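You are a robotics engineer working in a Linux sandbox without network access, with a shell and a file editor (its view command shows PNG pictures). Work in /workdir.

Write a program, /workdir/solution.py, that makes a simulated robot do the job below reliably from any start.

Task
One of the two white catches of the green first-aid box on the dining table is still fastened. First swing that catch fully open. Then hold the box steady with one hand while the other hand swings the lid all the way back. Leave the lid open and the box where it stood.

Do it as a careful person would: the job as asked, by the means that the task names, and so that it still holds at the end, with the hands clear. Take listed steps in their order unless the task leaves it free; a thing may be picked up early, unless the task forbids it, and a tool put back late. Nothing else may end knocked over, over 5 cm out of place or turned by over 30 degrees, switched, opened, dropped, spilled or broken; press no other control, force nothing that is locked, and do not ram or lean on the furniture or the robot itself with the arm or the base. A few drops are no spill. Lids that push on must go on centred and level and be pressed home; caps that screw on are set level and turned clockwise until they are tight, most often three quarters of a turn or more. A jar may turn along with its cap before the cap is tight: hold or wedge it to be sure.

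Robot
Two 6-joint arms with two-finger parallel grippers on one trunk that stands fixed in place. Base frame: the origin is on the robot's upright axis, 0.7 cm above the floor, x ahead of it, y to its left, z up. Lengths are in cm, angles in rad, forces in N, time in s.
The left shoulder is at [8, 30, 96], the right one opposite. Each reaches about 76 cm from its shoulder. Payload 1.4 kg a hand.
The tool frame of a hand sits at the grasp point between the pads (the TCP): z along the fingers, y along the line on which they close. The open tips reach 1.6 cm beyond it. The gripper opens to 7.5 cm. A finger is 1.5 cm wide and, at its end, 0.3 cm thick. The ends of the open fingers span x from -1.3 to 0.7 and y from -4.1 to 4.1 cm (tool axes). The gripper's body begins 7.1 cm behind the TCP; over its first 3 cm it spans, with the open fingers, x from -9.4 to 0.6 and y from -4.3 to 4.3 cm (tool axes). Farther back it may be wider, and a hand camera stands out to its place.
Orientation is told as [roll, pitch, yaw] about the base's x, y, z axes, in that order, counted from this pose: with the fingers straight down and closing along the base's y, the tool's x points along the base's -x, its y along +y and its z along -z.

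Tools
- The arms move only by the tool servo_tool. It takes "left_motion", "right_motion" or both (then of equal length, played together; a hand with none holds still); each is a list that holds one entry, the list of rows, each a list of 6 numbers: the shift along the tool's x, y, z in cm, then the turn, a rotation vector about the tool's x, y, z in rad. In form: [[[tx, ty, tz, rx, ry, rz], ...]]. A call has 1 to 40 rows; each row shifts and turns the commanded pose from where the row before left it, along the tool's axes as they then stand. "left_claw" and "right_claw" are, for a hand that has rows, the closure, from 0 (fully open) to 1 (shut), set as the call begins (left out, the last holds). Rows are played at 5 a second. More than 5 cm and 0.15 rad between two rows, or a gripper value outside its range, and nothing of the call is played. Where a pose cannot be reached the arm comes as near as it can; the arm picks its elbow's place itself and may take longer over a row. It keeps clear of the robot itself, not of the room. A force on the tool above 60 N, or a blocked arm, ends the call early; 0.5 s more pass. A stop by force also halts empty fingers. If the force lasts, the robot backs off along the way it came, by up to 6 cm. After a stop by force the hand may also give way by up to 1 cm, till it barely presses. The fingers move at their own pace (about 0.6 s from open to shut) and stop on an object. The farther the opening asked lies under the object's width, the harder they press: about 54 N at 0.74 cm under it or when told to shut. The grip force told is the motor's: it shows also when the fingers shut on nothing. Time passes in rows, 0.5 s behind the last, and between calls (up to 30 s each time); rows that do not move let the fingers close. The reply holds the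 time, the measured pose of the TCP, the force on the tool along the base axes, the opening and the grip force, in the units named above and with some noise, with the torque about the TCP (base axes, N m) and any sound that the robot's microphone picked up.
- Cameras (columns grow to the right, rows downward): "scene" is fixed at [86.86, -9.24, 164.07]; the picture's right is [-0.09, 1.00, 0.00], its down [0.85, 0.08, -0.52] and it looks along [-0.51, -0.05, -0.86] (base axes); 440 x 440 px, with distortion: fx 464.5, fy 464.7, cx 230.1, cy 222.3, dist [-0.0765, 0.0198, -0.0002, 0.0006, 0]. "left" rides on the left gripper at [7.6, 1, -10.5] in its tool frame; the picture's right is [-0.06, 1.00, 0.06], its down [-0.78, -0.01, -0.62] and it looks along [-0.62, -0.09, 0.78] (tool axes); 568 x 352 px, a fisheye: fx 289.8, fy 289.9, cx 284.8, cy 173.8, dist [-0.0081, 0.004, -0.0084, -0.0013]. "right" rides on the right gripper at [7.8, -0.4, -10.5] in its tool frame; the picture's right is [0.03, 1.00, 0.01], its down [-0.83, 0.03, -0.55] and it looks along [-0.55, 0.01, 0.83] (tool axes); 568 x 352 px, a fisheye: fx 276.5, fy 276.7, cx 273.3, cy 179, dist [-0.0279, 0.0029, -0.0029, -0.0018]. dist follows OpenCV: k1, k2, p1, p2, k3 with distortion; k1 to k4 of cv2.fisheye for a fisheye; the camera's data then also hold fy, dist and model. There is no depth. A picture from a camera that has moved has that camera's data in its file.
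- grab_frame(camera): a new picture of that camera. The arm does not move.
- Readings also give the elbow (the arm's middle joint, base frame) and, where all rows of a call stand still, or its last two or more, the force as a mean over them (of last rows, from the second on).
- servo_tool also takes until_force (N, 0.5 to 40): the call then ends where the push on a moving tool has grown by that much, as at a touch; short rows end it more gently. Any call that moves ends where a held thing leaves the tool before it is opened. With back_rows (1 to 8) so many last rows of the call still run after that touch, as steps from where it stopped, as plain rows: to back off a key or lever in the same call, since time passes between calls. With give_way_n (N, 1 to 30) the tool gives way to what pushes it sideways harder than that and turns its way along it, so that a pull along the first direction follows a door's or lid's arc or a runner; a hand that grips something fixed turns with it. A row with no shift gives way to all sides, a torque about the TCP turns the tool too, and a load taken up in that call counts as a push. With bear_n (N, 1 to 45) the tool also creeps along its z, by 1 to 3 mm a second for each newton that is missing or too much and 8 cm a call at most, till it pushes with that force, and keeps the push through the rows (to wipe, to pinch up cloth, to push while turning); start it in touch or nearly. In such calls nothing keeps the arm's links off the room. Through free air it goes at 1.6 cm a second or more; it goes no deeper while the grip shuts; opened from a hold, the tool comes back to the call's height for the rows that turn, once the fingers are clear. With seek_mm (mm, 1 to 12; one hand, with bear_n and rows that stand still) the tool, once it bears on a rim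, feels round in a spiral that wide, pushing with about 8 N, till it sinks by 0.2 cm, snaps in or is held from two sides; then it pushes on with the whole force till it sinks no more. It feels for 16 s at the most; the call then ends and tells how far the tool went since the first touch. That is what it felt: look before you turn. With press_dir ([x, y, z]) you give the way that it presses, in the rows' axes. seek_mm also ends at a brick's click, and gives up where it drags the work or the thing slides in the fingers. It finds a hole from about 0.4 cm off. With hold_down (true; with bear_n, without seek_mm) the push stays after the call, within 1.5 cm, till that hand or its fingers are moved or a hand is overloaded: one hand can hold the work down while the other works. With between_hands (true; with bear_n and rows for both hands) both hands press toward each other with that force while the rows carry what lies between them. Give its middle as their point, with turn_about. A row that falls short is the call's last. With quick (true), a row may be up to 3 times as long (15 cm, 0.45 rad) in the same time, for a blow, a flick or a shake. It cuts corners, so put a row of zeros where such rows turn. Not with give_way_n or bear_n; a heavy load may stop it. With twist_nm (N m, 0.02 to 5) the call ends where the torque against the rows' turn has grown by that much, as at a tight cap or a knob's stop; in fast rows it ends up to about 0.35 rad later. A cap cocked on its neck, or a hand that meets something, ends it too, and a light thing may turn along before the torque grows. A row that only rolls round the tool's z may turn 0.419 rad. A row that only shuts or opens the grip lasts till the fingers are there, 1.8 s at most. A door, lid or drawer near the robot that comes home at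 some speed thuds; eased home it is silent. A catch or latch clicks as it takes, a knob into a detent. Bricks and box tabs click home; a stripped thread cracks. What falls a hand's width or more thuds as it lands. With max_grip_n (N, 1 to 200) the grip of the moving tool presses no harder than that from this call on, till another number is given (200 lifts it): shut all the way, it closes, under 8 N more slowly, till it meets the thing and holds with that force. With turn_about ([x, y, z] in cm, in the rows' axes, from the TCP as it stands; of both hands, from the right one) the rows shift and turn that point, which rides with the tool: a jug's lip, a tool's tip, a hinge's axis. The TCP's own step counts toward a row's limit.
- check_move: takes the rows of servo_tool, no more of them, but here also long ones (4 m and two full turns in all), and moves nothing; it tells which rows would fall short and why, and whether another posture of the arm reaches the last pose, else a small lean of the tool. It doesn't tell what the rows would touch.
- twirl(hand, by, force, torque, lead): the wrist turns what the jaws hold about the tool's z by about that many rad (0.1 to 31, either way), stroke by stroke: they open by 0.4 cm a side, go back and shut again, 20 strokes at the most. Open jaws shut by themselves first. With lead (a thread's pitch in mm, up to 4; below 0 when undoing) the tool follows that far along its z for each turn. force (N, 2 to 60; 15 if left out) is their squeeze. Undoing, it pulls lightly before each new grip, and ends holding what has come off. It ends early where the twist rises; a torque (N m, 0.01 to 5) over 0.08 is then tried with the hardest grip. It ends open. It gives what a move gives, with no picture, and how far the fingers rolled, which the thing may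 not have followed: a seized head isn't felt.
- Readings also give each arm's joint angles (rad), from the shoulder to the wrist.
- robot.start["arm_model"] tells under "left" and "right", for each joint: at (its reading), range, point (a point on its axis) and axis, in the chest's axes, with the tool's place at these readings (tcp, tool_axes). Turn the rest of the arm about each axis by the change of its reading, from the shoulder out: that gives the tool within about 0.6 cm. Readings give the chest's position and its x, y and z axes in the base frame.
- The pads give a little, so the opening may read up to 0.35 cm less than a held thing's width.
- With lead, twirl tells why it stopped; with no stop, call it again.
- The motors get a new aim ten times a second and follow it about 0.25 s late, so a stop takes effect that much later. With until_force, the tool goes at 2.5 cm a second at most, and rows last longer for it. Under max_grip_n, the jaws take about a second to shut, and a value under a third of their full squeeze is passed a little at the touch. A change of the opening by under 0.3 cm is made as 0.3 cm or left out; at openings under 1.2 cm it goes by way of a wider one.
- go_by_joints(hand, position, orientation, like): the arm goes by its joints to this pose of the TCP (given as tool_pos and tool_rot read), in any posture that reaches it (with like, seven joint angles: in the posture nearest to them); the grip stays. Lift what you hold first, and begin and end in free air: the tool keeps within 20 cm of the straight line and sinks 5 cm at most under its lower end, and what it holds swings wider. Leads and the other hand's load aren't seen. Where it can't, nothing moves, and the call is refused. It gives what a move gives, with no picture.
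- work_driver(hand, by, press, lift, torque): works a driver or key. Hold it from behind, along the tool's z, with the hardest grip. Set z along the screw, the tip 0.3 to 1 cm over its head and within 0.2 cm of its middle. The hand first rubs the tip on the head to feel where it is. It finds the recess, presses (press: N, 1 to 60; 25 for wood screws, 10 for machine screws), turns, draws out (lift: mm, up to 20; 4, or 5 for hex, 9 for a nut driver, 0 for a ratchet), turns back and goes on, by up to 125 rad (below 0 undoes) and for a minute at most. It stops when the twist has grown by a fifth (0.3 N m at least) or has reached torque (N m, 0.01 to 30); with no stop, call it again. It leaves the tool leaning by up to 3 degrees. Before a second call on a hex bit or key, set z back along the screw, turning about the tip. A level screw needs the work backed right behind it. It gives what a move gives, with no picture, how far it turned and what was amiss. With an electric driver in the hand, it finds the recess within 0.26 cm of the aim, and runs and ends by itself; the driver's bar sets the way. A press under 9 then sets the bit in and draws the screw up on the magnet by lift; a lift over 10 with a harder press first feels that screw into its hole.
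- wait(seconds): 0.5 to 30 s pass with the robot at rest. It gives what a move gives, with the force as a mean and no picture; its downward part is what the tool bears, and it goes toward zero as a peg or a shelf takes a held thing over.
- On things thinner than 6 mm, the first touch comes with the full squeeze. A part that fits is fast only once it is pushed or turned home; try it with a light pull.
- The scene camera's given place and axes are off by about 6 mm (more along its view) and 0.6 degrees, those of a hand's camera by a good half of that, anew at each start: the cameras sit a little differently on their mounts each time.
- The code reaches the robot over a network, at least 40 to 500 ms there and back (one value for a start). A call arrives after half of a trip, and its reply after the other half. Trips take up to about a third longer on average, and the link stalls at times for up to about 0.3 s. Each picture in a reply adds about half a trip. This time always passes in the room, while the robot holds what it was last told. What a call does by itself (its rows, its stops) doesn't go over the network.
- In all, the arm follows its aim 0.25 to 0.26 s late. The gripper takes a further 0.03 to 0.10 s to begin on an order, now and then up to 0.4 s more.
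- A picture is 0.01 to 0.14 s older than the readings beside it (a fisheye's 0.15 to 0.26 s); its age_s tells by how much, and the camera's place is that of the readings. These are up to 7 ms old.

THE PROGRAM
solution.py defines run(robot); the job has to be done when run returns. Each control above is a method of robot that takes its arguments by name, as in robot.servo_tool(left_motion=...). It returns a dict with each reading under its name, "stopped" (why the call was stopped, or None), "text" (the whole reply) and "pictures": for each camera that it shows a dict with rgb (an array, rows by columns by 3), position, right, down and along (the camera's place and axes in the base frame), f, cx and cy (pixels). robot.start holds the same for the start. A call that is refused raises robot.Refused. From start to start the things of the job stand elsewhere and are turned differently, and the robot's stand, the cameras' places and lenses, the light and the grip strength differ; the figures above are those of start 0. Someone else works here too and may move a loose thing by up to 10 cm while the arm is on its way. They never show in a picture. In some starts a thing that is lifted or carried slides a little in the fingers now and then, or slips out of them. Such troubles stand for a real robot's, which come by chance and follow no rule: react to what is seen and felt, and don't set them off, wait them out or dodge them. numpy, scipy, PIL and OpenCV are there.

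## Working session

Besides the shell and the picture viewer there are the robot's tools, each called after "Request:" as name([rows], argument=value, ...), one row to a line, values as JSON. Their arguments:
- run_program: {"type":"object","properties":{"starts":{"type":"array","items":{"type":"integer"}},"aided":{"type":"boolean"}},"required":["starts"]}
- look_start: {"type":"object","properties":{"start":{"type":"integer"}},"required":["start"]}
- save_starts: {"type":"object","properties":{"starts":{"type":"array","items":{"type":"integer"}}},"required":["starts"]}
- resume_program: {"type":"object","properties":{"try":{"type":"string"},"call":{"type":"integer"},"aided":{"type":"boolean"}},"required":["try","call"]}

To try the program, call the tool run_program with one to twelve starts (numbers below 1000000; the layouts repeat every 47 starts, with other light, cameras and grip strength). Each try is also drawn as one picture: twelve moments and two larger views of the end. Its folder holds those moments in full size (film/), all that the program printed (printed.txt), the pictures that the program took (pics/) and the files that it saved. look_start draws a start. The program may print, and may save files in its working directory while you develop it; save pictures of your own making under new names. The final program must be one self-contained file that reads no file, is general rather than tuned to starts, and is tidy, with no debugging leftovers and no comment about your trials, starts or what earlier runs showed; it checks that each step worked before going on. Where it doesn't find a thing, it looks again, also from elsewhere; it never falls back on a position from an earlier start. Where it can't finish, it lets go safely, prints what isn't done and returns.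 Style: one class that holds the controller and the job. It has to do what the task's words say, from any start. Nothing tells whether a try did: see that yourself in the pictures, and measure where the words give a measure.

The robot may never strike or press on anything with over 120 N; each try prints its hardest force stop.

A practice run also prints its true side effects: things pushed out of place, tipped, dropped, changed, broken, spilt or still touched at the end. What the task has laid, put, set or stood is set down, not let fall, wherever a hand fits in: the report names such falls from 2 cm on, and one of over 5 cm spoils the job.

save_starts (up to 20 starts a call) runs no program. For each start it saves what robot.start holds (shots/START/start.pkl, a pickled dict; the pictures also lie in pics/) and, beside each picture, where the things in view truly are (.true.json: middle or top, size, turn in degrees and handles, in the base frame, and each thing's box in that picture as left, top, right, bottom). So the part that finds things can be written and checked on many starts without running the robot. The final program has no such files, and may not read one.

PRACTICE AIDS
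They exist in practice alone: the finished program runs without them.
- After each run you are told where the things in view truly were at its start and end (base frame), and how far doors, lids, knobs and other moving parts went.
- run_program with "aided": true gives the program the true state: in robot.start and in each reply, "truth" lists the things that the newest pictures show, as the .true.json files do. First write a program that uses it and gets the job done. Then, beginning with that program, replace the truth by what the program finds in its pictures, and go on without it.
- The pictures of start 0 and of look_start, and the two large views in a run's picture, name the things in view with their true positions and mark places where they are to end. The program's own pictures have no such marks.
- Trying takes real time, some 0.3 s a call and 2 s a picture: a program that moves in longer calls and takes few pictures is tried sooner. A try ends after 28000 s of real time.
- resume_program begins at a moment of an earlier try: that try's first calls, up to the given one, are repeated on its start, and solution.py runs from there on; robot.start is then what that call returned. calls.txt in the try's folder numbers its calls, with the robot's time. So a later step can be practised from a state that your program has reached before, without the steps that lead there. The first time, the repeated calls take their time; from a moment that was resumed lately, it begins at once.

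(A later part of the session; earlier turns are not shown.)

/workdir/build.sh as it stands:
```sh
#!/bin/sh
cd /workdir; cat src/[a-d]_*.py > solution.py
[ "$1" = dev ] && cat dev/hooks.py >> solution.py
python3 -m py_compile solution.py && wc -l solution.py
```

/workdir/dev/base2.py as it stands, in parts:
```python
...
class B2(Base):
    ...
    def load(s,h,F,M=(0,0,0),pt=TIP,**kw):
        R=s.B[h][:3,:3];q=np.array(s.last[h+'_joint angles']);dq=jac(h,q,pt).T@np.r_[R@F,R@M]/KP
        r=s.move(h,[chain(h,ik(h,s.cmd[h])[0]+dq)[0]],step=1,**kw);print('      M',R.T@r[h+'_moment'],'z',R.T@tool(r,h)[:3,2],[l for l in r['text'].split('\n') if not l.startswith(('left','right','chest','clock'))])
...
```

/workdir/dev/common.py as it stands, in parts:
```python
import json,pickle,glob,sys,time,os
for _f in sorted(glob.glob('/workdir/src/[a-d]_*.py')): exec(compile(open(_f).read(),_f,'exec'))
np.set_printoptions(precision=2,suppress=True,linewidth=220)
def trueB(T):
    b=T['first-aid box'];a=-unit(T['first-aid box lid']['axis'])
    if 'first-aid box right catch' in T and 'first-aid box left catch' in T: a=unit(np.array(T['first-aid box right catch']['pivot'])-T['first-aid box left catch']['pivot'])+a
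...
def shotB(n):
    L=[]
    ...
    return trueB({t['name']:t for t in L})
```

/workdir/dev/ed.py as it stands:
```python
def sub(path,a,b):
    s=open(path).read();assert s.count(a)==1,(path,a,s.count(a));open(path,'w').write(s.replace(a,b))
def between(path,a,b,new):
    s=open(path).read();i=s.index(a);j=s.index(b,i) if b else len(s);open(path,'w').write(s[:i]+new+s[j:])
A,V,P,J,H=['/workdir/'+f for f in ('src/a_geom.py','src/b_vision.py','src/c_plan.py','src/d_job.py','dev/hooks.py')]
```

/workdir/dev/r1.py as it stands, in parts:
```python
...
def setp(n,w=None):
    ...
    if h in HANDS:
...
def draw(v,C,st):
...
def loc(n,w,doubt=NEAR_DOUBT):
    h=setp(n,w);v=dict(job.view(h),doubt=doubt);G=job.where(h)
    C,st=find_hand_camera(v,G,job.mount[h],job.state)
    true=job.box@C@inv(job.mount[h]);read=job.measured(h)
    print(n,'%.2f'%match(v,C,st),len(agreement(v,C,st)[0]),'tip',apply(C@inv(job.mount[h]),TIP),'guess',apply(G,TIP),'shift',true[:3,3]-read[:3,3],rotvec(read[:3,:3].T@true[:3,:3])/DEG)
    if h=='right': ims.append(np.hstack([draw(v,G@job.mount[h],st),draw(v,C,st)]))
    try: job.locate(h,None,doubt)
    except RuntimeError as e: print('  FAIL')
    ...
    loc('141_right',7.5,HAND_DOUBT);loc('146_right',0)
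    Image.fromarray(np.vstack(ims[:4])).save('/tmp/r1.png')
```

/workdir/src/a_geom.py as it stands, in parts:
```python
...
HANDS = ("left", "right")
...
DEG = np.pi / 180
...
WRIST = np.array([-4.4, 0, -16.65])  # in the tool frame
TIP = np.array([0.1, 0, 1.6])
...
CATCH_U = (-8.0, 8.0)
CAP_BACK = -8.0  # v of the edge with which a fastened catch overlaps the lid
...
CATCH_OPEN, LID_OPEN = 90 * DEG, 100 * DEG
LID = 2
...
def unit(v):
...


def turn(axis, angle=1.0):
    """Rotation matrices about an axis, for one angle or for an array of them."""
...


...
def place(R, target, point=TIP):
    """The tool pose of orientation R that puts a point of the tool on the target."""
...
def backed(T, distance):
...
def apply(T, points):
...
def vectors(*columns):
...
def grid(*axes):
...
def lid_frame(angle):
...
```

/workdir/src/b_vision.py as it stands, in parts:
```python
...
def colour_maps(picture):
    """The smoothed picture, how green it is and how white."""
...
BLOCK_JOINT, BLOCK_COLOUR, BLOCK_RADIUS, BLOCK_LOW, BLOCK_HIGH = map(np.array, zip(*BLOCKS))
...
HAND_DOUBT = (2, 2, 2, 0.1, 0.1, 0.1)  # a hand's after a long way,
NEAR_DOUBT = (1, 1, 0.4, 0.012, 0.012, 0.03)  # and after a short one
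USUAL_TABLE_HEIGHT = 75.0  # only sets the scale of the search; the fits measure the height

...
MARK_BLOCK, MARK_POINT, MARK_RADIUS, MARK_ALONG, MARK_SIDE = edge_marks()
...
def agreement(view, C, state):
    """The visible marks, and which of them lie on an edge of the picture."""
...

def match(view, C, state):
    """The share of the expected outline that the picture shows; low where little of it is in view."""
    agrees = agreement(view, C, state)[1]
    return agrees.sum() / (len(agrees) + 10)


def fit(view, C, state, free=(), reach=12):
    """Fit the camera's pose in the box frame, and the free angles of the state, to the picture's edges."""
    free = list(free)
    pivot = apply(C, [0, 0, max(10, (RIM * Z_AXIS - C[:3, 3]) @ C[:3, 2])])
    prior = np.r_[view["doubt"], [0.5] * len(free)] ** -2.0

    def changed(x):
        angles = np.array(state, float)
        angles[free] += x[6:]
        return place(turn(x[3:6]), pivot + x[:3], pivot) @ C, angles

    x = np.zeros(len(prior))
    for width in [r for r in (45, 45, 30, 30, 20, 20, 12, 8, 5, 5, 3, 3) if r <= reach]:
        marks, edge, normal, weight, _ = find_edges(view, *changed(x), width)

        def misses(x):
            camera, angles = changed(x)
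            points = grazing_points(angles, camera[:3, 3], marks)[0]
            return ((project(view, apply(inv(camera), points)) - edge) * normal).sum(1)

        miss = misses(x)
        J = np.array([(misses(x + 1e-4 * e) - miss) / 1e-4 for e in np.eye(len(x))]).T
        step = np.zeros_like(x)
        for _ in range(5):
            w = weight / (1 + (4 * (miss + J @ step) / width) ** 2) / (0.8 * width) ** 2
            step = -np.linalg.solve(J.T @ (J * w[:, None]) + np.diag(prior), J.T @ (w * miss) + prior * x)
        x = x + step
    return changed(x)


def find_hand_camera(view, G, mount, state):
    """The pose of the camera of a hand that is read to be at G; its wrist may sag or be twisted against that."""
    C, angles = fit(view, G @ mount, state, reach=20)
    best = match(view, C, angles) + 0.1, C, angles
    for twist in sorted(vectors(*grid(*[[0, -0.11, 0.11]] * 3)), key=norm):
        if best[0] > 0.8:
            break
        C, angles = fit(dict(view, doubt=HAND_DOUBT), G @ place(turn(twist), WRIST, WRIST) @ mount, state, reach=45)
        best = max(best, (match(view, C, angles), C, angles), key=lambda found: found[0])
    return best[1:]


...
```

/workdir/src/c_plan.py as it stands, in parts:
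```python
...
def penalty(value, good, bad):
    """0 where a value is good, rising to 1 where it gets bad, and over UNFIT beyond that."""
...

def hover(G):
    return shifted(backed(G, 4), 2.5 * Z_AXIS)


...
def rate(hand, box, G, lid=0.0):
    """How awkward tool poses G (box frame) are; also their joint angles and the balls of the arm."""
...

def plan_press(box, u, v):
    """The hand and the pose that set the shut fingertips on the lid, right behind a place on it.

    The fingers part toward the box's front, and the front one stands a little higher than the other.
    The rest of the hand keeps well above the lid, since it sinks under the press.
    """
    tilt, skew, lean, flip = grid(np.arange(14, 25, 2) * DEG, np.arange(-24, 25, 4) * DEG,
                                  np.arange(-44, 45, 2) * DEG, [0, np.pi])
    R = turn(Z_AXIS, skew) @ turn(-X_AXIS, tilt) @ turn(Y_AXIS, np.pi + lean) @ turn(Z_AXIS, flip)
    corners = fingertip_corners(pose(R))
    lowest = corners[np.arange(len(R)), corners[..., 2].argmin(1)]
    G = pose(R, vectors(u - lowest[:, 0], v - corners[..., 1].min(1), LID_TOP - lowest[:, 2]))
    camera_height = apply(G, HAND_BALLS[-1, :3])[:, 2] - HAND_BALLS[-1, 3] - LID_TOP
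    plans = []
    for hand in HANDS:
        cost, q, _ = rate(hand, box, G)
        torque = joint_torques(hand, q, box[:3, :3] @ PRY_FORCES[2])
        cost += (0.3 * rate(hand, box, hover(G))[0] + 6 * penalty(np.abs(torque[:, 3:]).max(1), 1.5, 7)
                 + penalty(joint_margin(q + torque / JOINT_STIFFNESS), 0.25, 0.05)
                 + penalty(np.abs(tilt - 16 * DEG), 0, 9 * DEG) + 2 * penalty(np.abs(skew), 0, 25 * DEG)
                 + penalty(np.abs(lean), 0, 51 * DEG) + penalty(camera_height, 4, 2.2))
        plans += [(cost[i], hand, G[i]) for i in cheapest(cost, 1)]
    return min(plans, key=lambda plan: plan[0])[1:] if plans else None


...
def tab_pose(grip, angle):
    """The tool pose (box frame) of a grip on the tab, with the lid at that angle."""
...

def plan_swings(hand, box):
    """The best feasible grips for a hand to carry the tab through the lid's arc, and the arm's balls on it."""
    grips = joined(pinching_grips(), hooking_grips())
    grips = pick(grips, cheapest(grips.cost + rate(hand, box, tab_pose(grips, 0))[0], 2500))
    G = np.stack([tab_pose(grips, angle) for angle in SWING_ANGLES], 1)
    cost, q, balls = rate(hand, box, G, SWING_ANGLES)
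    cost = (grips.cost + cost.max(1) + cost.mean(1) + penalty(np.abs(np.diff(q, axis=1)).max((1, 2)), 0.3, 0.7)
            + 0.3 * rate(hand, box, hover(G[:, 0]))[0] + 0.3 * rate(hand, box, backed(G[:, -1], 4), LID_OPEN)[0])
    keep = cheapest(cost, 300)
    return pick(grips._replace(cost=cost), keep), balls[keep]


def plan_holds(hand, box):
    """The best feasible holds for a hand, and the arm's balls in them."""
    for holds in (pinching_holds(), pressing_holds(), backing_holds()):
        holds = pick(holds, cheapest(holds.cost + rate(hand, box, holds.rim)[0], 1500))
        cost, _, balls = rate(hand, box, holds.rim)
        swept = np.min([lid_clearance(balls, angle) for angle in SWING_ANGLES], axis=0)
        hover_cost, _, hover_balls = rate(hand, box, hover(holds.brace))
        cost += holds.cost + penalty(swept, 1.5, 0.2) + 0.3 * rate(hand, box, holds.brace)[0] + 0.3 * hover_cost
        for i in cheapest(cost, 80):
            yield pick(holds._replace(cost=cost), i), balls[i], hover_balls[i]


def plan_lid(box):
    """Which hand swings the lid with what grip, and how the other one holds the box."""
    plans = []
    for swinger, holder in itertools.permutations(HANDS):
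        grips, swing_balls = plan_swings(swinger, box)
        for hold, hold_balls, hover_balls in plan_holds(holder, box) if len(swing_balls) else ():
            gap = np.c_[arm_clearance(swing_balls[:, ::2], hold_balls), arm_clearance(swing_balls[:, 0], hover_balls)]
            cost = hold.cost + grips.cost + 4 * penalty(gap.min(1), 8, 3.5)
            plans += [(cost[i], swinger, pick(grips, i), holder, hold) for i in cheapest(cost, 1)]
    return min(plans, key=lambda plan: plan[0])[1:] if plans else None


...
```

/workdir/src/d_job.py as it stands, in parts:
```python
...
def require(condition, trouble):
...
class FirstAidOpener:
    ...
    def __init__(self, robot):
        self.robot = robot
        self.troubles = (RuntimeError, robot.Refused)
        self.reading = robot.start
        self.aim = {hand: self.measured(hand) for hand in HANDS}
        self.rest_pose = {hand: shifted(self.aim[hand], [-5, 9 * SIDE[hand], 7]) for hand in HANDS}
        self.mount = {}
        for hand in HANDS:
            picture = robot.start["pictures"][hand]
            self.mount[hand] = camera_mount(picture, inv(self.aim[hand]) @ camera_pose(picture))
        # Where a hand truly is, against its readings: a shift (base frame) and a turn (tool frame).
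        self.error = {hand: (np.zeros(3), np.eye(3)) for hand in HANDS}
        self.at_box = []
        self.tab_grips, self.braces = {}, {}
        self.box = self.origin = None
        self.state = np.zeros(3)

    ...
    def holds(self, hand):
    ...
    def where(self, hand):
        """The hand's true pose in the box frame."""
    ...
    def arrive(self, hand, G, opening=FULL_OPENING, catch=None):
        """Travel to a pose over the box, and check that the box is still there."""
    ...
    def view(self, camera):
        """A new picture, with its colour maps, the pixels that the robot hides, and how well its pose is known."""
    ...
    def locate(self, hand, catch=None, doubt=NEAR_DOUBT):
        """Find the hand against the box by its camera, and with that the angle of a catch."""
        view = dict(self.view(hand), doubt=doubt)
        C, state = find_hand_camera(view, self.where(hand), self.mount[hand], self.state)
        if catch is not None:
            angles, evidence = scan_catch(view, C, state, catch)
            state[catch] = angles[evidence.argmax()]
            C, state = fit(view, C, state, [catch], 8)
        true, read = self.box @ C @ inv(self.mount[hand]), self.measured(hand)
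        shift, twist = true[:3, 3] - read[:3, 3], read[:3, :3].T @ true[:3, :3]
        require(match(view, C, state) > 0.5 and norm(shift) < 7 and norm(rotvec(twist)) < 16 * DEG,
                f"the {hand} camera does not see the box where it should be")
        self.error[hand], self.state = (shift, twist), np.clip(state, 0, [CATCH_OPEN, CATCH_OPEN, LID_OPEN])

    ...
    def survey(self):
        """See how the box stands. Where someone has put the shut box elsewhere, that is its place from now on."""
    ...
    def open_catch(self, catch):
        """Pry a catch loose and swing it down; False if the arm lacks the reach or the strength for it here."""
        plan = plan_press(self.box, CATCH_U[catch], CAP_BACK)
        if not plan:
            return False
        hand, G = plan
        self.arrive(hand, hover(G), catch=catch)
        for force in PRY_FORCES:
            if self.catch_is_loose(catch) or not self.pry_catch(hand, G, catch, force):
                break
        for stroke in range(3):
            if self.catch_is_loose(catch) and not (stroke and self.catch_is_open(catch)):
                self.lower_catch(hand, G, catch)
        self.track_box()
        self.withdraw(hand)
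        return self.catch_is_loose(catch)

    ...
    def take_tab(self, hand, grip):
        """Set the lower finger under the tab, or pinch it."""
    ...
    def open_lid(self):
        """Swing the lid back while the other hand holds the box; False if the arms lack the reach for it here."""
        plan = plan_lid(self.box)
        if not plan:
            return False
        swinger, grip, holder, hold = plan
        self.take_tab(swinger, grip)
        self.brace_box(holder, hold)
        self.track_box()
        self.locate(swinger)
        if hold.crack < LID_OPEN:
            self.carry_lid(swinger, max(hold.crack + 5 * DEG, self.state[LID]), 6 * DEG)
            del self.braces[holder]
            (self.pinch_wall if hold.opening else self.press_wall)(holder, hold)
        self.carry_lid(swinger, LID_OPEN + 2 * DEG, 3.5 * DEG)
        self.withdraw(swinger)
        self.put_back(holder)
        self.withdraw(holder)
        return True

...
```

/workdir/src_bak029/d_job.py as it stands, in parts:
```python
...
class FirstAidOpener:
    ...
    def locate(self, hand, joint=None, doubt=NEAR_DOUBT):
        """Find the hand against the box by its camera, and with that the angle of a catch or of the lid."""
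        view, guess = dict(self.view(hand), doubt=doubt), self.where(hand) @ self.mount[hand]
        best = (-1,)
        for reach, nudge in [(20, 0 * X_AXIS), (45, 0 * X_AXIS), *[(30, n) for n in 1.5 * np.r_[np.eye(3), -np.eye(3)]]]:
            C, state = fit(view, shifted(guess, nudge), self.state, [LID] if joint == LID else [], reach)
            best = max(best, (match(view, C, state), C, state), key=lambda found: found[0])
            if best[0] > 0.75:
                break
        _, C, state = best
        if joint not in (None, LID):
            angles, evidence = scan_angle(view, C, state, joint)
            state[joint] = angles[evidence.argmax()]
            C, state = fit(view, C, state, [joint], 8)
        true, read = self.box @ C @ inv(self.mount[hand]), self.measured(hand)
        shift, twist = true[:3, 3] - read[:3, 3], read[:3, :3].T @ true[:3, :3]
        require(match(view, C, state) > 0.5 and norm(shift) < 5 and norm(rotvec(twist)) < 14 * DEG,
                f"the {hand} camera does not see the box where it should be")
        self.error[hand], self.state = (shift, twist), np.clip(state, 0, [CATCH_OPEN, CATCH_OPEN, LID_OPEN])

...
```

View /tmp/r1.png

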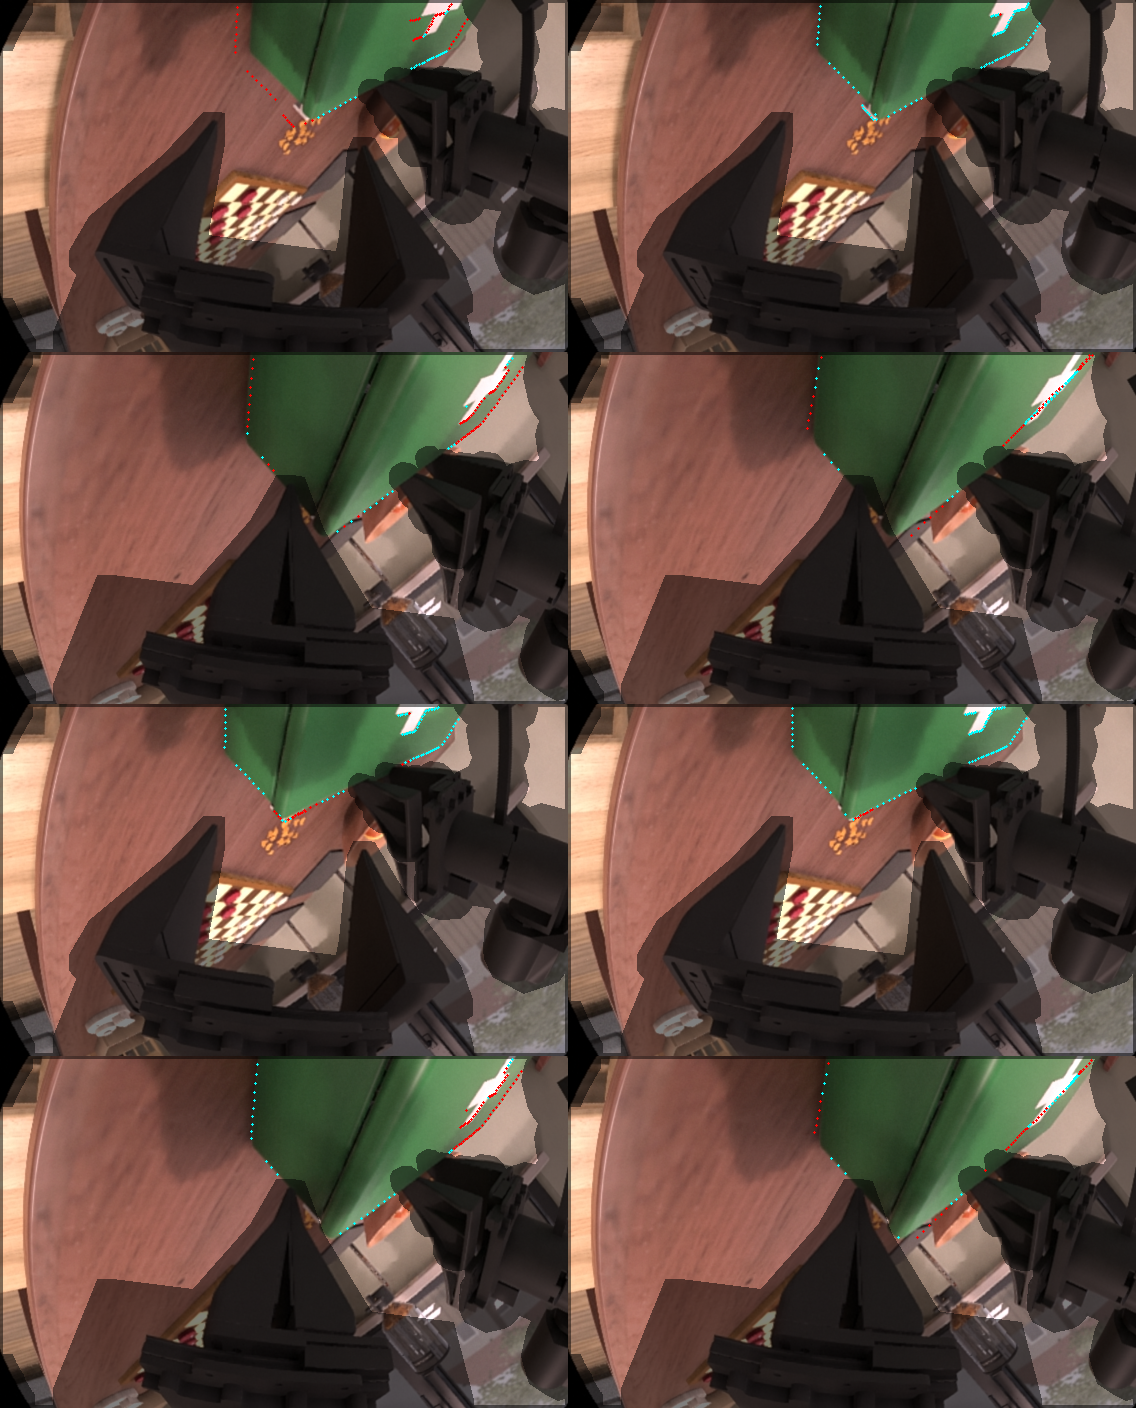

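```bash
cd /workdir && cp -r src src_bak039 && cat > /tmp/e.py <<'E'
exec(open('/workdir/dev/ed.py').read())
sub(V,'''    C, angles = fit(view, G @ mount, state, reach=20)
    best = match(view, C, angles) + 0.1, C, angles
''','''    best = (-1,)
    for reach, credit in ((20, 0.1), (8, 0.07), (5, 0.05)):
        C, angles = fit(view, G @ mount, state, reach=reach)
        best = max(best, (match(view, C, angles) + credit, C, angles), key=lambda found: found[0])
''')
sub(P,'''def hover(G):''','''def repetition(G, tried):
    """The cost of tool poses for being like those that have been tried more than once."""
    difference = (G[:, None] - np.reshape(tried, (-1, 4, 4))) * [2.4, 2.4, 2.4, 0.25]
    return 2 * np.maximum(np.exp(-(difference ** 2).sum((2, 3))).sum(1) - 1, 0)


def hover(G):''')
sub(P,"def plan_press(box, u, v):","def plan_press(box, u, v, tried=()):")
sub(P,"+ penalty(camera_height, 4, 2.2))","+ penalty(camera_height, 4, 2.2) + repetition(G, tried))")
sub(P,"def plan_swings(hand, box):","def plan_swings(hand, box, tried):")
sub(P,"backed(G[:, -1], 4), LID_OPEN)[0])\n","backed(G[:, -1], 4), LID_OPEN)[0]\n            + repetition(G[:, 0], tried))\n")
sub(P,"def plan_holds(hand, box):","def plan_holds(hand, box, tried):")
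sub(P,"        cost += holds.cost + penalty(swept, 1.5, 0.2) + 0.3 * rate(hand, box, holds.brace)[0] + 0.3 * hover_cost\n",
"        cost += (holds.cost + penalty(swept, 1.5, 0.2) + 0.3 * rate(hand, box, holds.brace)[0] + 0.3 * hover_cost\n                 + repetition(holds.rim, tried))\n")
sub(P,"def plan_lid(box):","def plan_lid(box, tried):")
sub(P,"plan_swings(swinger, box)","plan_swings(swinger, box, tried)")
sub(P,"plan_holds(holder, box) if","plan_holds(holder, box, tried) if")
sub(J,"        self.at_box = []\n","        self.at_box = []\n        self.tried = []  # the tool poses (box frame) that have been planned with the box at its present place\n")
sub(J,'''            self.error = {hand: (np.zeros(3), np.eye(3)) for hand in HANDS}
            if state''','''            self.error, self.tried = {hand: (np.zeros(3), np.eye(3)) for hand in HANDS}, []
            if state''')
sub(J,"plan_press(self.box, CATCH_U[catch], CAP_BACK)","plan_press(self.box, CATCH_U[catch], CAP_BACK, self.tried)")
sub(J,'''        self.arrive(hand, hover(G), catch=catch)''','''        self.tried.append(G)
        self.arrive(hand, hover(G), catch=catch)''')
sub(J,"plan_lid(self.box)","plan_lid(self.box, self.tried)")
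sub(J,'''        self.take_tab(swinger, grip)
''','''        self.tried += [tab_pose(grip, 0), hold.rim]
        self.take_tab(swinger, grip)
''')
E
python3 /tmp/e.py && awk 'length>120{print FILENAME":"FNR": "length}' src/*.py; python3 dev/r1.py
cat > dev/r2.py <<'E'
exec(open('/workdir/dev/common.py').read())
def old(view, G, mount, state):
    C, angles = fit(view, G @ mount, state, reach=20)
    best = match(view, C, angles) + 0.1, C, angles
    for twist in sorted(vectors(*grid(*[[0, -0.11, 0.11]] * 3)), key=norm):
        if best[0] > 0.8: break
        C, angles = fit(dict(view, doubt=HAND_DOUBT), G @ place(turn(twist), WRIST, WRIST) @ mount, state, reach=45)
        best = max(best, (match(view, C, angles), C, angles), key=lambda found: found[0])
    return best[1:]
n=0;ms=[];t=[0,0]
for f in sorted(glob.glob('/workdir/runs/03[2346]_*/log.pkl')):
    L=pickle.load(open(f,'rb'))
    for i,e in enumerate(L):
        if 'guess' not in e: continue
        v=dict(e['view'],maps=colour_maps(e['view']));v['doubt']=HAND_DOUBT if L[i-1]['cam']=='scene' and e['state0'][2]<0.1 else NEAR_DOUBT
        G=e['guess']@inv(e['mount']);a=[]
        for k,fn in enumerate((old,find_hand_camera)):
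            t0=time.time();C,st=fn(v,G,e['mount'],e['state0']);t[k]+=time.time()-t0;a.append((match(v,C,st),apply(C@inv(e['mount']),TIP)))
        n+=1;ms.append((a[0][0],a[1][0]))
        if norm(a[0][1]-a[1][1])>0.05 or a[1][0]<0.65: print(f.split('/')[-2],i,'%.2f %.2f'%(a[0][0],a[1][0]),'old',a[0][1]-apply(G,TIP),'new',a[1][1]-apply(G,TIP),flush=True)
print(n,np.percentile(ms,[0,1,5,50],axis=0).T,np.array(t)/n)
E
python3 dev/r2.py
```

```text
065_left 0.88 139 tip [ 0.23 -8.69 13.26] guess [ 0.41 -8.7  13.68] shift [ 0.03 -0.2  -0.39] [-0.39  1.59  2.78]
076_left 0.85 114 tip [  0.01 -10.36   7.02] guess [  0.05 -10.23   7.06] shift [ 0.16 -0.24 -0.43] [-0.35  1.58  2.85]
083_right 0.89 89 tip [-16.75  -4.89  10.4 ] guess [-15.76  -4.56  10.61] shift [ 0.28 -0.97 -0.21] [ 0.62 -1.14  0.11]
087_right 0.44 103 tip [-12.87  -7.28   4.95] guess [-13.53  -6.17   5.7 ] shift [ 1.28 -0.45 -1.14] [-6.69 -5.91 -3.27]
  FAIL
116_right 0.82 89 tip [-15.41  -4.48  11.86] guess [-15.44  -4.62  11.7 ] shift [ 0.12 -0.93 -0.04] [ 0.86 -1.71  0.25]
119_right 0.45 89 tip [-13.31  -7.1    4.84] guess [-13.85  -6.01   5.71] shift [ 1.12 -0.52 -1.08] [-5.95 -6.2  -2.94]
  FAIL
141_right 0.85 86 tip [-15.54  -4.71  11.84] guess [-15.45  -4.68  11.88] shift [ 0.14 -1.02 -0.08] [ 0.92 -1.8   0.55]
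146_right 0.48 87 tip [-13.45  -6.27   4.81] guess [-13.62  -6.07   5.74] shift [ 0.12 -0.89 -1.17] [ -4.58 -10.26   0.74]
  FAIL
033_start62 6 0.65 0.65 old [-0.04 -0.15 -0.08] new [-0.04 -0.15 -0.08]
034_start57 12 0.62 0.62 old [-0.09 -0.03 -0.  ] new [-0.09 -0.03 -0.  ]
036_start7 29 0.17 0.17 old [ 0.   -0.    0.01] new [ 0.   -0.    0.01]
586 [[0.17 0.67 0.73 0.89]
 [0.17 0.67 0.73 0.89]] [0.1  0.15]
```

```bash
cd /workdir && cat > dev/r3.py <<'E'
exec(open('/workdir/dev/common.py').read())
for n in (32,3,12):
    B=shotB(n);tried=[];print('==',n)
    for k in range(6):
        s,g,h,o=plan_lid(B,tried);p=plan_press(B,-8,CAP_BACK,tried);tried+=[tab_pose(g,0),o.rim,p[1]]
        print(k,s,'slide %.1f cost %.1f'%(g.slide,g.cost),g.R[:,2],'| hold %.1f'%o.cost,apply(o.rim,TIP),o.rim[:3,2],'| pry',p[0],p[1][:3,2])
E
python3 dev/r3.py
```

```text
== 32
0 left slide 0.0 cost 3.1 [ 0.   -0.59 -0.81] | hold 2.1 [-12.    -6.     5.87] [ 0.65 -0.34 -0.68] | pry left [-0.54 -0.29 -0.79]
1 left slide 0.0 cost 3.1 [ 0.   -0.59 -0.81] | hold 2.1 [-12.    -6.     5.87] [ 0.65 -0.34 -0.68] | pry left [-0.54 -0.29 -0.79]
2 left slide 0.0 cost 4.4 [-0.28 -0.51 -0.82] | hold 2.3 [-12.    -2.     5.81] [ 0.72 -0.17 -0.67] | pry left [-0.23 -0.35 -0.91]
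3 left slide 0.0 cost 5.9 [ 0.   -0.59 -0.81] | hold 2.8 [-12.     0.     5.81] [ 0.72 -0.17 -0.67] | pry left [-0.23 -0.35 -0.91]
4 left slide 0.0 cost 6.7 [-0.28 -0.51 -0.82] | hold 3.5 [-12.     2.     5.81] [ 0.73 -0.   -0.68] | pry left [-0.34 -0.38 -0.86]
5 left slide 0.0 cost 8.0 [ 0.28 -0.57 -0.78] | hold 5.0 [-12.     0.     5.81] [ 0.69 -0.34 -0.64] | pry left [-0.02 -0.41 -0.91]
== 3
0 left slide 0.6 cost 0.0 [ 0.14  0.78 -0.62] | hold 1.5 [12.   -6.    5.87] [-0.68  0.17 -0.71] | pry left [ 0.48 -0.09 -0.87]
1 left slide 0.6 cost 0.0 [ 0.14  0.78 -0.62] | hold 1.5 [12.   -6.    5.87] [-0.68  0.17 -0.71] | pry left [ 0.48 -0.09 -0.87]
2 right slide 1.0 cost 0.1 [-0.68  0.39 -0.62] | hold 1.5 [-12.    -6.     5.87] [ 0.68  0.17 -0.71] | pry right [-0.57 -0.19 -0.8 ]
3 right slide 1.0 cost 0.1 [-0.68  0.39 -0.62] | hold 1.5 [-12.    -6.     5.87] [ 0.68  0.17 -0.71] | pry right [-0.57 -0.19 -0.8 ]
4 left slide 0.6 cost 0.1 [ 0.27  0.74 -0.62] | hold 1.9 [12.   -4.    5.87] [-0.69 -0.   -0.72] | pry left [ 0.3  -0.16 -0.94]
5 left slide 0.6 cost 0.1 [ 0.27  0.74 -0.62] | hold 2.2 [12.   -2.    5.87] [-0.65  0.34 -0.68] | pry left [ 0.3  -0.16 -0.94]
== 12
0 right slide 1.3 cost 3.3 [ 0.87  0.   -0.5 ] | hold 18.4 [0.   8.78 4.  ] [ 0.14 -0.78 -0.62] | pry right [ 0.5  -0.24 -0.83]
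1 right slide 1.3 cost 3.3 [ 0.87  0.   -0.5 ] | hold 18.4 [0.   8.78 4.  ] [ 0.14 -0.78 -0.62] | pry right [ 0.5  -0.24 -0.83]
2 right slide 1.6 cost 3.7 [ 0.87  0.   -0.5 ] | hold 18.6 [0.   8.68 4.  ] [ 0.   -0.79 -0.62] | pry right [ 0.59 -0.08 -0.8 ]
3 right slide 1.6 cost 4.6 [ 0.87  0.   -0.5 ] | hold 18.6 [0.   8.68 4.  ] [ 0.   -0.79 -0.62] | pry right [ 0.44 -0.37 -0.82]
4 right slide 1.3 cost 6.2 [ 0.87  0.   -0.5 ] | hold 19.3 [0.   8.93 4.  ] [ 0.39 -0.68 -0.62] | pry right [ 0.47 -0.2  -0.86]
5 right slide 1.6 cost 6.9 [ 0.87  0.   -0.5 ] | hold 19.5 [0.   8.68 4.  ] [ 0.   -0.79 -0.62] | pry right [ 0.42 -0.44 -0.8 ]
```

```bash
cd /workdir && cat > dev/r4.py <<'E'
__name__='x'
exec(open('/workdir/dev/r1.py').read())
setp('061_scene');job.survey();job.state[:2]=CATCH_OPEN
loc('065_left',6.2,HAND_DOUBT);loc('076_left',6.2);job.reading['left_grip_width']=3.9
loc('083_right',7.5,HAND_DOUBT)
h=setp('087_right',0);v=dict(job.view(h),doubt=NEAR_DOUBT);G=job.where(h);out=[]
for reach in (20,8,5):
    C,st=fit(v,G@job.mount[h],job.state,reach=reach);print(reach,match(v,C,st),apply(C@inv(job.mount[h]),TIP));out.append(draw(v,C,st))
g=(np.dstack([v['maps'][1]]*3)*255).astype(np.uint8)
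im=np.hstack([x[0:130,430:550] for x in (v['rgb'],g,out[0],out[2])])
Image.fromarray(cv2.resize(im,None,fx=3,fy=3,interpolation=cv2.INTER_NEAREST)).save('/tmp/r4.png')
for p in [(300,60),(400,80),(450,60),(480,70),(500,45),(512,25),(530,50),(200,60)]: print(p,v['maps'][0][p[1],p[0]],v['maps'][1][p[1],p[0]])
E
python3 dev/r4.py
```

```text
065_left 0.88 139 tip [ 0.23 -8.69 13.26] guess [ 0.41 -8.7  13.68] shift [ 0.03 -0.2  -0.39] [-0.39  1.59  2.78]
076_left 0.85 114 tip [  0.01 -10.36   7.02] guess [  0.05 -10.23   7.06] shift [ 0.16 -0.24 -0.43] [-0.35  1.58  2.85]
083_right 0.89 89 tip [-16.75  -4.89  10.4 ] guess [-15.76  -4.56  10.61] shift [ 0.28 -0.97 -0.21] [ 0.62 -1.14  0.11]
20 0.31683168316831684 [-13.45  -6.1    5.79]
8 0.31683168316831684 [-13.44  -6.1    5.79]
5 0.31683168316831684 [-13.45  -6.1    5.79]
(300, 60) [48.88 73.99 43.02] 1.0
(400, 80) [64.98 99.85 62.49] 1.0
(450, 60) [103.19 138.83  94.52] 0.7574557
(480, 70) [132.72 139.81 113.25] 0.0
(500, 45) [155.2  150.56 124.93] 0.0
(512, 25) [137.93 149.4  116.35] 0.052429404
(530, 50) [190.98 163.36 148.99] 0.0
(200, 60) [84.45 54.57 48.28] 0.0
```

View /tmp/r4.png

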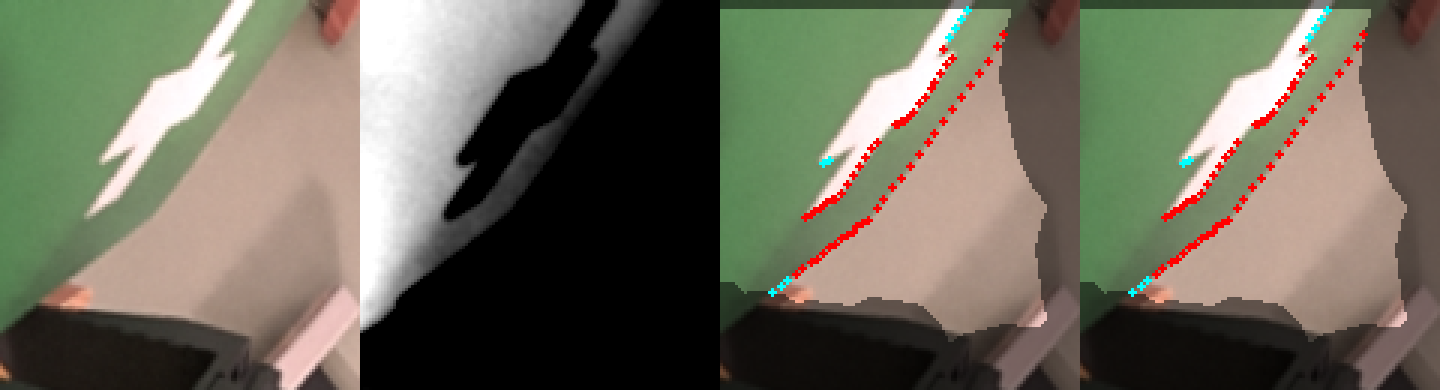

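```bash
cd /workdir && cp src_bak039/b_vision.py src/b_vision.py && cat > /tmp/e.py <<'E'
exec(open('/workdir/dev/ed.py').read())
between(V,"def match(view, C, state):","def fit(view",'''def match(view, C, state, sheen=0):
    """The share of the expected outline that the picture shows; low where little of it is in view.

    The lid's top looks pale when seen at a lower angle than sheen, so edges that are missed there do not count.
    """
    marks, agrees = agreement(view, C, state)
    elevation = np.arcsin(unit(apply(lid_frame(-state[LID]), C[:3, 3]) - MARK_POINT[marks])[:, 2])
    pale = (BLOCK_JOINT[MARK_BLOCK[marks]] == LID) & (elevation > 0) & (elevation < sheen)
    return agrees.sum() / ((agrees | ~pale).sum() + 10)


''')
sub(V,"best = match(view, C, angles) + 0.1, C, angles","best = match(view, C, angles, SHEEN) + 0.1, C, angles")
sub(V,"(match(view, C, angles), C, angles)","(match(view, C, angles, SHEEN), C, angles)")
sub(V,"USUAL_TABLE_HEIGHT = 75.0","SHEEN = 14 * DEG\nUSUAL_TABLE_HEIGHT = 75.0")
sub(J,"require(match(view, C, state) > 0.5","require(match(view, C, state, SHEEN) > 0.5")
E
python3 /tmp/e.py && sed -i "s/'%.2f'%match(v,C,st)/'%.2f'%match(v,C,st,SHEEN)/; s/^    Image.fromarray(np.vstack/    for a,b in zip(*[iter(sorted(os.path.basename(f)[:-4] for f in glob.glob(d+'*right.png'))[7:])]*2): loc(a,7.5,HAND_DOUBT);loc(b,0)\n&/" dev/r1.py && python3 dev/r1.py && python3 dev/r2.py; awk 'length>120{print FILENAME":"FNR": "length}' src/*.py
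```

```text
065_left 0.88 139 tip [ 0.23 -8.69 13.26] guess [ 0.41 -8.7  13.68] shift [ 0.03 -0.2  -0.39] [-0.39  1.59  2.78]
076_left 0.85 114 tip [  0.01 -10.36   7.02] guess [  0.05 -10.23   7.06] shift [ 0.16 -0.24 -0.43] [-0.35  1.58  2.85]
083_right 0.89 89 tip [-16.75  -4.89  10.4 ] guess [-15.76  -4.56  10.61] shift [ 0.28 -0.97 -0.21] [ 0.62 -1.14  0.11]
087_right 0.76 91 tip [-13.45  -6.1    5.79] guess [-13.53  -6.17   5.7 ] shift [ 0.2  -0.89 -0.12] [ 0.68 -1.22  0.04]
116_right 0.82 88 tip [-15.41  -4.47  11.87] guess [-15.35  -4.54  11.78] shift [ 0.12 -0.93 -0.04] [ 0.87 -1.73  0.25]
119_right 0.76 90 tip [-13.87  -5.99   5.69] guess [-13.85  -6.     5.72] shift [ 0.1  -0.95 -0.06] [ 1.03 -1.89  0.35]
141_right 0.84 83 tip [-15.54  -4.72  11.85] guess [-15.48  -4.67  11.85] shift [ 0.15 -1.02 -0.07] [ 0.93 -1.77  0.52]
146_right 0.76 88 tip [-13.64  -6.09   5.7 ] guess [-13.62  -6.08   5.75] shift [ 0.16 -1.04 -0.11] [ 1.06 -1.91  0.55]
168_right 0.89 81 tip [-15.82  -4.82  12.16] guess [-15.73  -4.77  12.13] shift [ 0.21 -1.13 -0.09] [ 0.87 -1.88  0.57]
173_right 0.76 89 tip [-13.52  -5.89   5.57] guess [-13.55  -5.98   5.62] shift [ 0.12 -1.1  -0.13] [ 1.01 -2.    0.62]
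201_right 0.85 82 tip [-15.51  -4.73  11.94] guess [-15.51  -4.68  11.88] shift [ 0.17 -1.1  -0.07] [ 1.04 -2.    0.71]
206_right 0.76 87 tip [-13.66  -6.03   5.68] guess [-13.64  -6.01   5.7 ] shift [ 0.19 -1.12 -0.09] [ 1.19 -2.18  0.79]
232_right 0.85 75 tip [-15.41  -5.06  12.11] guess [-15.4   -5.11  12.07] shift [ 0.14 -1.13 -0.05] [ 0.96 -2.26  0.6 ]
235_right 0.78 87 tip [-13.7   -6.03   5.91] guess [-13.71  -5.98   5.96] shift [ 0.18 -1.13 -0.09] [ 1.08 -2.35  0.69]
263_right 0.89 92 tip [-15.72  -4.98  11.44] guess [-15.75  -4.9   11.48] shift [ 0.28 -1.1  -0.13] [ 0.84 -1.87  0.56]
267_right 0.76 89 tip [-13.4   -5.94   5.83] guess [-13.49  -6.05   5.81] shift [ 0.17 -1.   -0.1 ] [ 0.97 -2.03  0.6 ]
269_right 0.86 99 tip [-13.67  -5.8    6.98] guess [-13.81  -5.88   6.99] shift [ 0.1  -0.85 -0.11] [ 1.48 -1.91  0.73]
273_right 0.75 88 tip [-13.71  -5.8    5.72] guess [-13.71  -5.93   5.75] shift [-0.03 -0.85 -0.14] [ 1.46 -2.02  0.85]
299_right 0.87 82 tip [-16.    -5.2   11.79] guess [-15.78  -4.81  11.75] shift [ 0.36 -1.1  -0.11] [ 0.77 -1.81  0.55]
303_right 0.79 89 tip [-13.52  -6.02   5.71] guess [-13.52  -6.04   5.7 ] shift [ 0.33 -1.09 -0.1 ] [ 0.98 -1.98  0.59]
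032_start16 15 0.71 0.60 old [ 0.4  -0.07 -0.45] new [ 0.23  0.13 -0.07]
033_start56 15 0.92 0.40 old [ 0.93 -0.34 -2.37] new [ 0.34  1.14 -2.24]
033_start62 6 0.65 0.65 old [-0.04 -0.15 -0.08] new [-0.04 -0.15 -0.08]
034_start57 12 0.62 0.62 old [-0.09 -0.03 -0.  ] new [-0.09 -0.03 -0.  ]
036_start7 29 0.17 0.17 old [ 0.   -0.    0.01] new [ 0.   -0.    0.01]
586 [[0.17 0.67 0.73 0.89]
 [0.17 0.65 0.73 0.89]] [0.1  0.09]
```

```bash
cd /workdir && cat > /tmp/e.py <<'E'
exec(open('/workdir/dev/ed.py').read())
between(V,"    best = match(view, C, angles, SHEEN) + 0.1","def scan_catch",'''    if match(view, C, angles) > 0.7:
        return C, angles
    fits = [(match(view, C, angles, SHEEN) + 0.1, C, angles)]
    for twist in sorted(vectors(*grid(*[[0, -0.11, 0.11]] * 3)), key=norm):
        C, angles = fit(dict(view, doubt=HAND_DOUBT), G @ place(turn(twist), WRIST, WRIST) @ mount, state, reach=45)
        fits.append((match(view, C, angles), C, angles))
        if fits[-1][0] > 0.8:
            return C, angles
    return max(fits, key=lambda found: found[0])[1:]


''')
E
python3 /tmp/e.py && python3 dev/r1.py | cut -c1-75 && python3 dev/r2.py && ./build.sh
```

```text
065_left 0.88 139 tip [ 0.23 -8.69 13.26] guess [ 0.41 -8.7  13.68] shift [
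076_left 0.85 114 tip [  0.01 -10.36   7.02] guess [  0.05 -10.23   7.06] s
083_right 0.89 89 tip [-16.75  -4.89  10.4 ] guess [-15.76  -4.56  10.61] s
087_right 0.76 91 tip [-13.45  -6.1    5.79] guess [-13.53  -6.17   5.7 ] s
116_right 0.82 88 tip [-15.41  -4.47  11.87] guess [-15.35  -4.54  11.78] s
119_right 0.76 90 tip [-13.87  -5.99   5.69] guess [-13.85  -6.     5.72] s
141_right 0.84 83 tip [-15.54  -4.72  11.85] guess [-15.48  -4.67  11.85] s
146_right 0.76 88 tip [-13.64  -6.09   5.7 ] guess [-13.62  -6.08   5.75] s
168_right 0.89 81 tip [-15.82  -4.82  12.16] guess [-15.73  -4.77  12.13] s
173_right 0.76 89 tip [-13.52  -5.89   5.57] guess [-13.55  -5.98   5.62] s
201_right 0.85 82 tip [-15.51  -4.73  11.94] guess [-15.51  -4.68  11.88] s
206_right 0.76 87 tip [-13.66  -6.03   5.68] guess [-13.64  -6.01   5.7 ] s
232_right 0.85 75 tip [-15.41  -5.06  12.11] guess [-15.4   -5.11  12.07] s
235_right 0.78 87 tip [-13.7   -6.03   5.91] guess [-13.71  -5.98   5.96] s
263_right 0.89 92 tip [-15.72  -4.98  11.44] guess [-15.75  -4.9   11.48] s
267_right 0.76 89 tip [-13.4   -5.94   5.83] guess [-13.49  -6.05   5.81] s
269_right 0.86 99 tip [-13.67  -5.8    6.98] guess [-13.81  -5.88   6.99] s
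273_right 0.75 88 tip [-13.71  -5.8    5.72] guess [-13.71  -5.93   5.75] s
299_right 0.87 82 tip [-16.    -5.2   11.79] guess [-15.78  -4.81  11.75] s
303_right 0.79 89 tip [-13.52  -6.02   5.71] guess [-13.52  -6.04   5.7 ] s
032_start16 15 0.71 0.60 old [ 0.4  -0.07 -0.45] new [ 0.23  0.13 -0.07]
033_start62 6 0.65 0.65 old [-0.04 -0.15 -0.08] new [-0.04 -0.15 -0.08]
034_start57 12 0.62 0.62 old [-0.09 -0.03 -0.  ] new [-0.09 -0.03 -0.  ]
036_start7 29 0.17 0.17 old [ 0.   -0.    0.01] new [ 0.   -0.    0.01]
586 [[0.17 0.67 0.73 0.89]
 [0.17 0.66 0.73 0.89]] [0.1 0.1]
1319 solution.py
```

```bash
cd /workdir && cat src/[a-d]_*.py | cmp - solution.py && md5sum solution.py && awk 'length>120' solution.py | wc -l
```

```text
eb8369a0f4cf65ac4889ebe61a6d0a9f  solution.py
0
```

Request:
run_program(starts=[173])

```text
start 173: the program ran to its end; ended at 230 s after 119 calls; force stops 0; side effects: none; picture: runs/041_start173/film.png
truly, at the start (base frame, cm): first-aid box left catch middle [60.2, 5.5, 83.2], turned to 0.0 degrees (shut 0.0, open 90.0); first-aid box middle [51.5, 13.7, 79.3], turned 89.0 degrees; first-aid box lid middle [51.5, 13.7, 83.5], turned to -0.0 degrees (shut 0.0, open 100.0); first-aid box right catch middle [63.3, 21.5, 80.5], turned to 90.0 degrees (shut 0.0, open 90.0); bandage roll middle [46.9, 4.8, 78.7]; apple middle [79.4, 34.9, 80.3], turned 126.0 degrees; apple middle [80.2, 27.3, 80.3], turned -174.0 degrees; fruit bowl middle [82.0, 31.4, 79.4], turned 126.0 degrees
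truly, at the end (base frame, cm): first-aid box left catch middle [62.4, 5.6, 80.5], turned to 90.0 degrees (shut 0.0, open 90.0); first-aid box middle [50.9, 13.8, 79.3], turned 89.0 degrees; first-aid box lid middle [40.1, 14.0, 91.5], turned to 100.0 degrees (shut 0.0, open 100.0); plaster pack middle [48.0, 19.8, 77.4], turned 92.0 degrees; gauze pack middle [55.3, 19.7, 76.7], turned 87.0 degrees; bandage roll middle [46.4, 9.4, 78.7]; first-aid box right catch middle [62.7, 21.6, 80.5], turned to 90.0 degrees (shut 0.0, open 90.0); saline bottle flap middle [55.0, 10.8, 81.5], turned to -0.0 degrees (shut 0.0, open 130.0); saline bottle middle [54.8, 10.8, 78.7], turned 89.0 degrees; bandage roll middle [46.3, 4.8, 78.7]; saline bottle flap middle [54.9, 7.5, 81.5], turned to -0.0 degrees (shut 0.0, open 130.0); saline bottle middle [54.8, 7.5, 78.7], turned 89.0 degrees; saline bottle flap middle [54.9, 4.2, 81.5], turned to -0.0 degrees (shut 0.0, open 130.0); saline bottle middle [54.7, 4.2, 78.7], turned 89.0 degrees
truly, parts that move: first-aid box left catch turns from 0 (shut) to 90 (open) degrees: 0 at the start, 0 to 90 on the way, 90 at the end; first-aid box lid turns from 0 (shut) to 100 (open) degrees: -0 at the start, -0 to 100 on the way, 100 at the end; first-aid box right catch turns from 0 (shut) to 90 (open) degrees: 90 at the start, 90 to 90 on the way, 90 at the end; saline bottle flap turns from 0 (shut) to 130 (open) degrees: -0 at the start, -0 to -0 on the way, -0 at the end; saline bottle flap turns from 0 (shut) to 130 (open) degrees: -0 at the start, -0 to -0 on the way, -0 at the end; saline bottle flap turns from 0 (shut) to 130 (open) degrees: -0 at the start, -0 to -0 on the way, -0 at the end; saline bottle flap turns from 0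 (shut) to 130 (open) degrees: -0 at the start, -0 to -0 on the way, -0 at the end; saline bottle flap turns from 0 (shut) to 130 (open) degrees: -0 at the start, -0 to -0 on the way, -0 at the end
Done: the catch and the lid are open.
```

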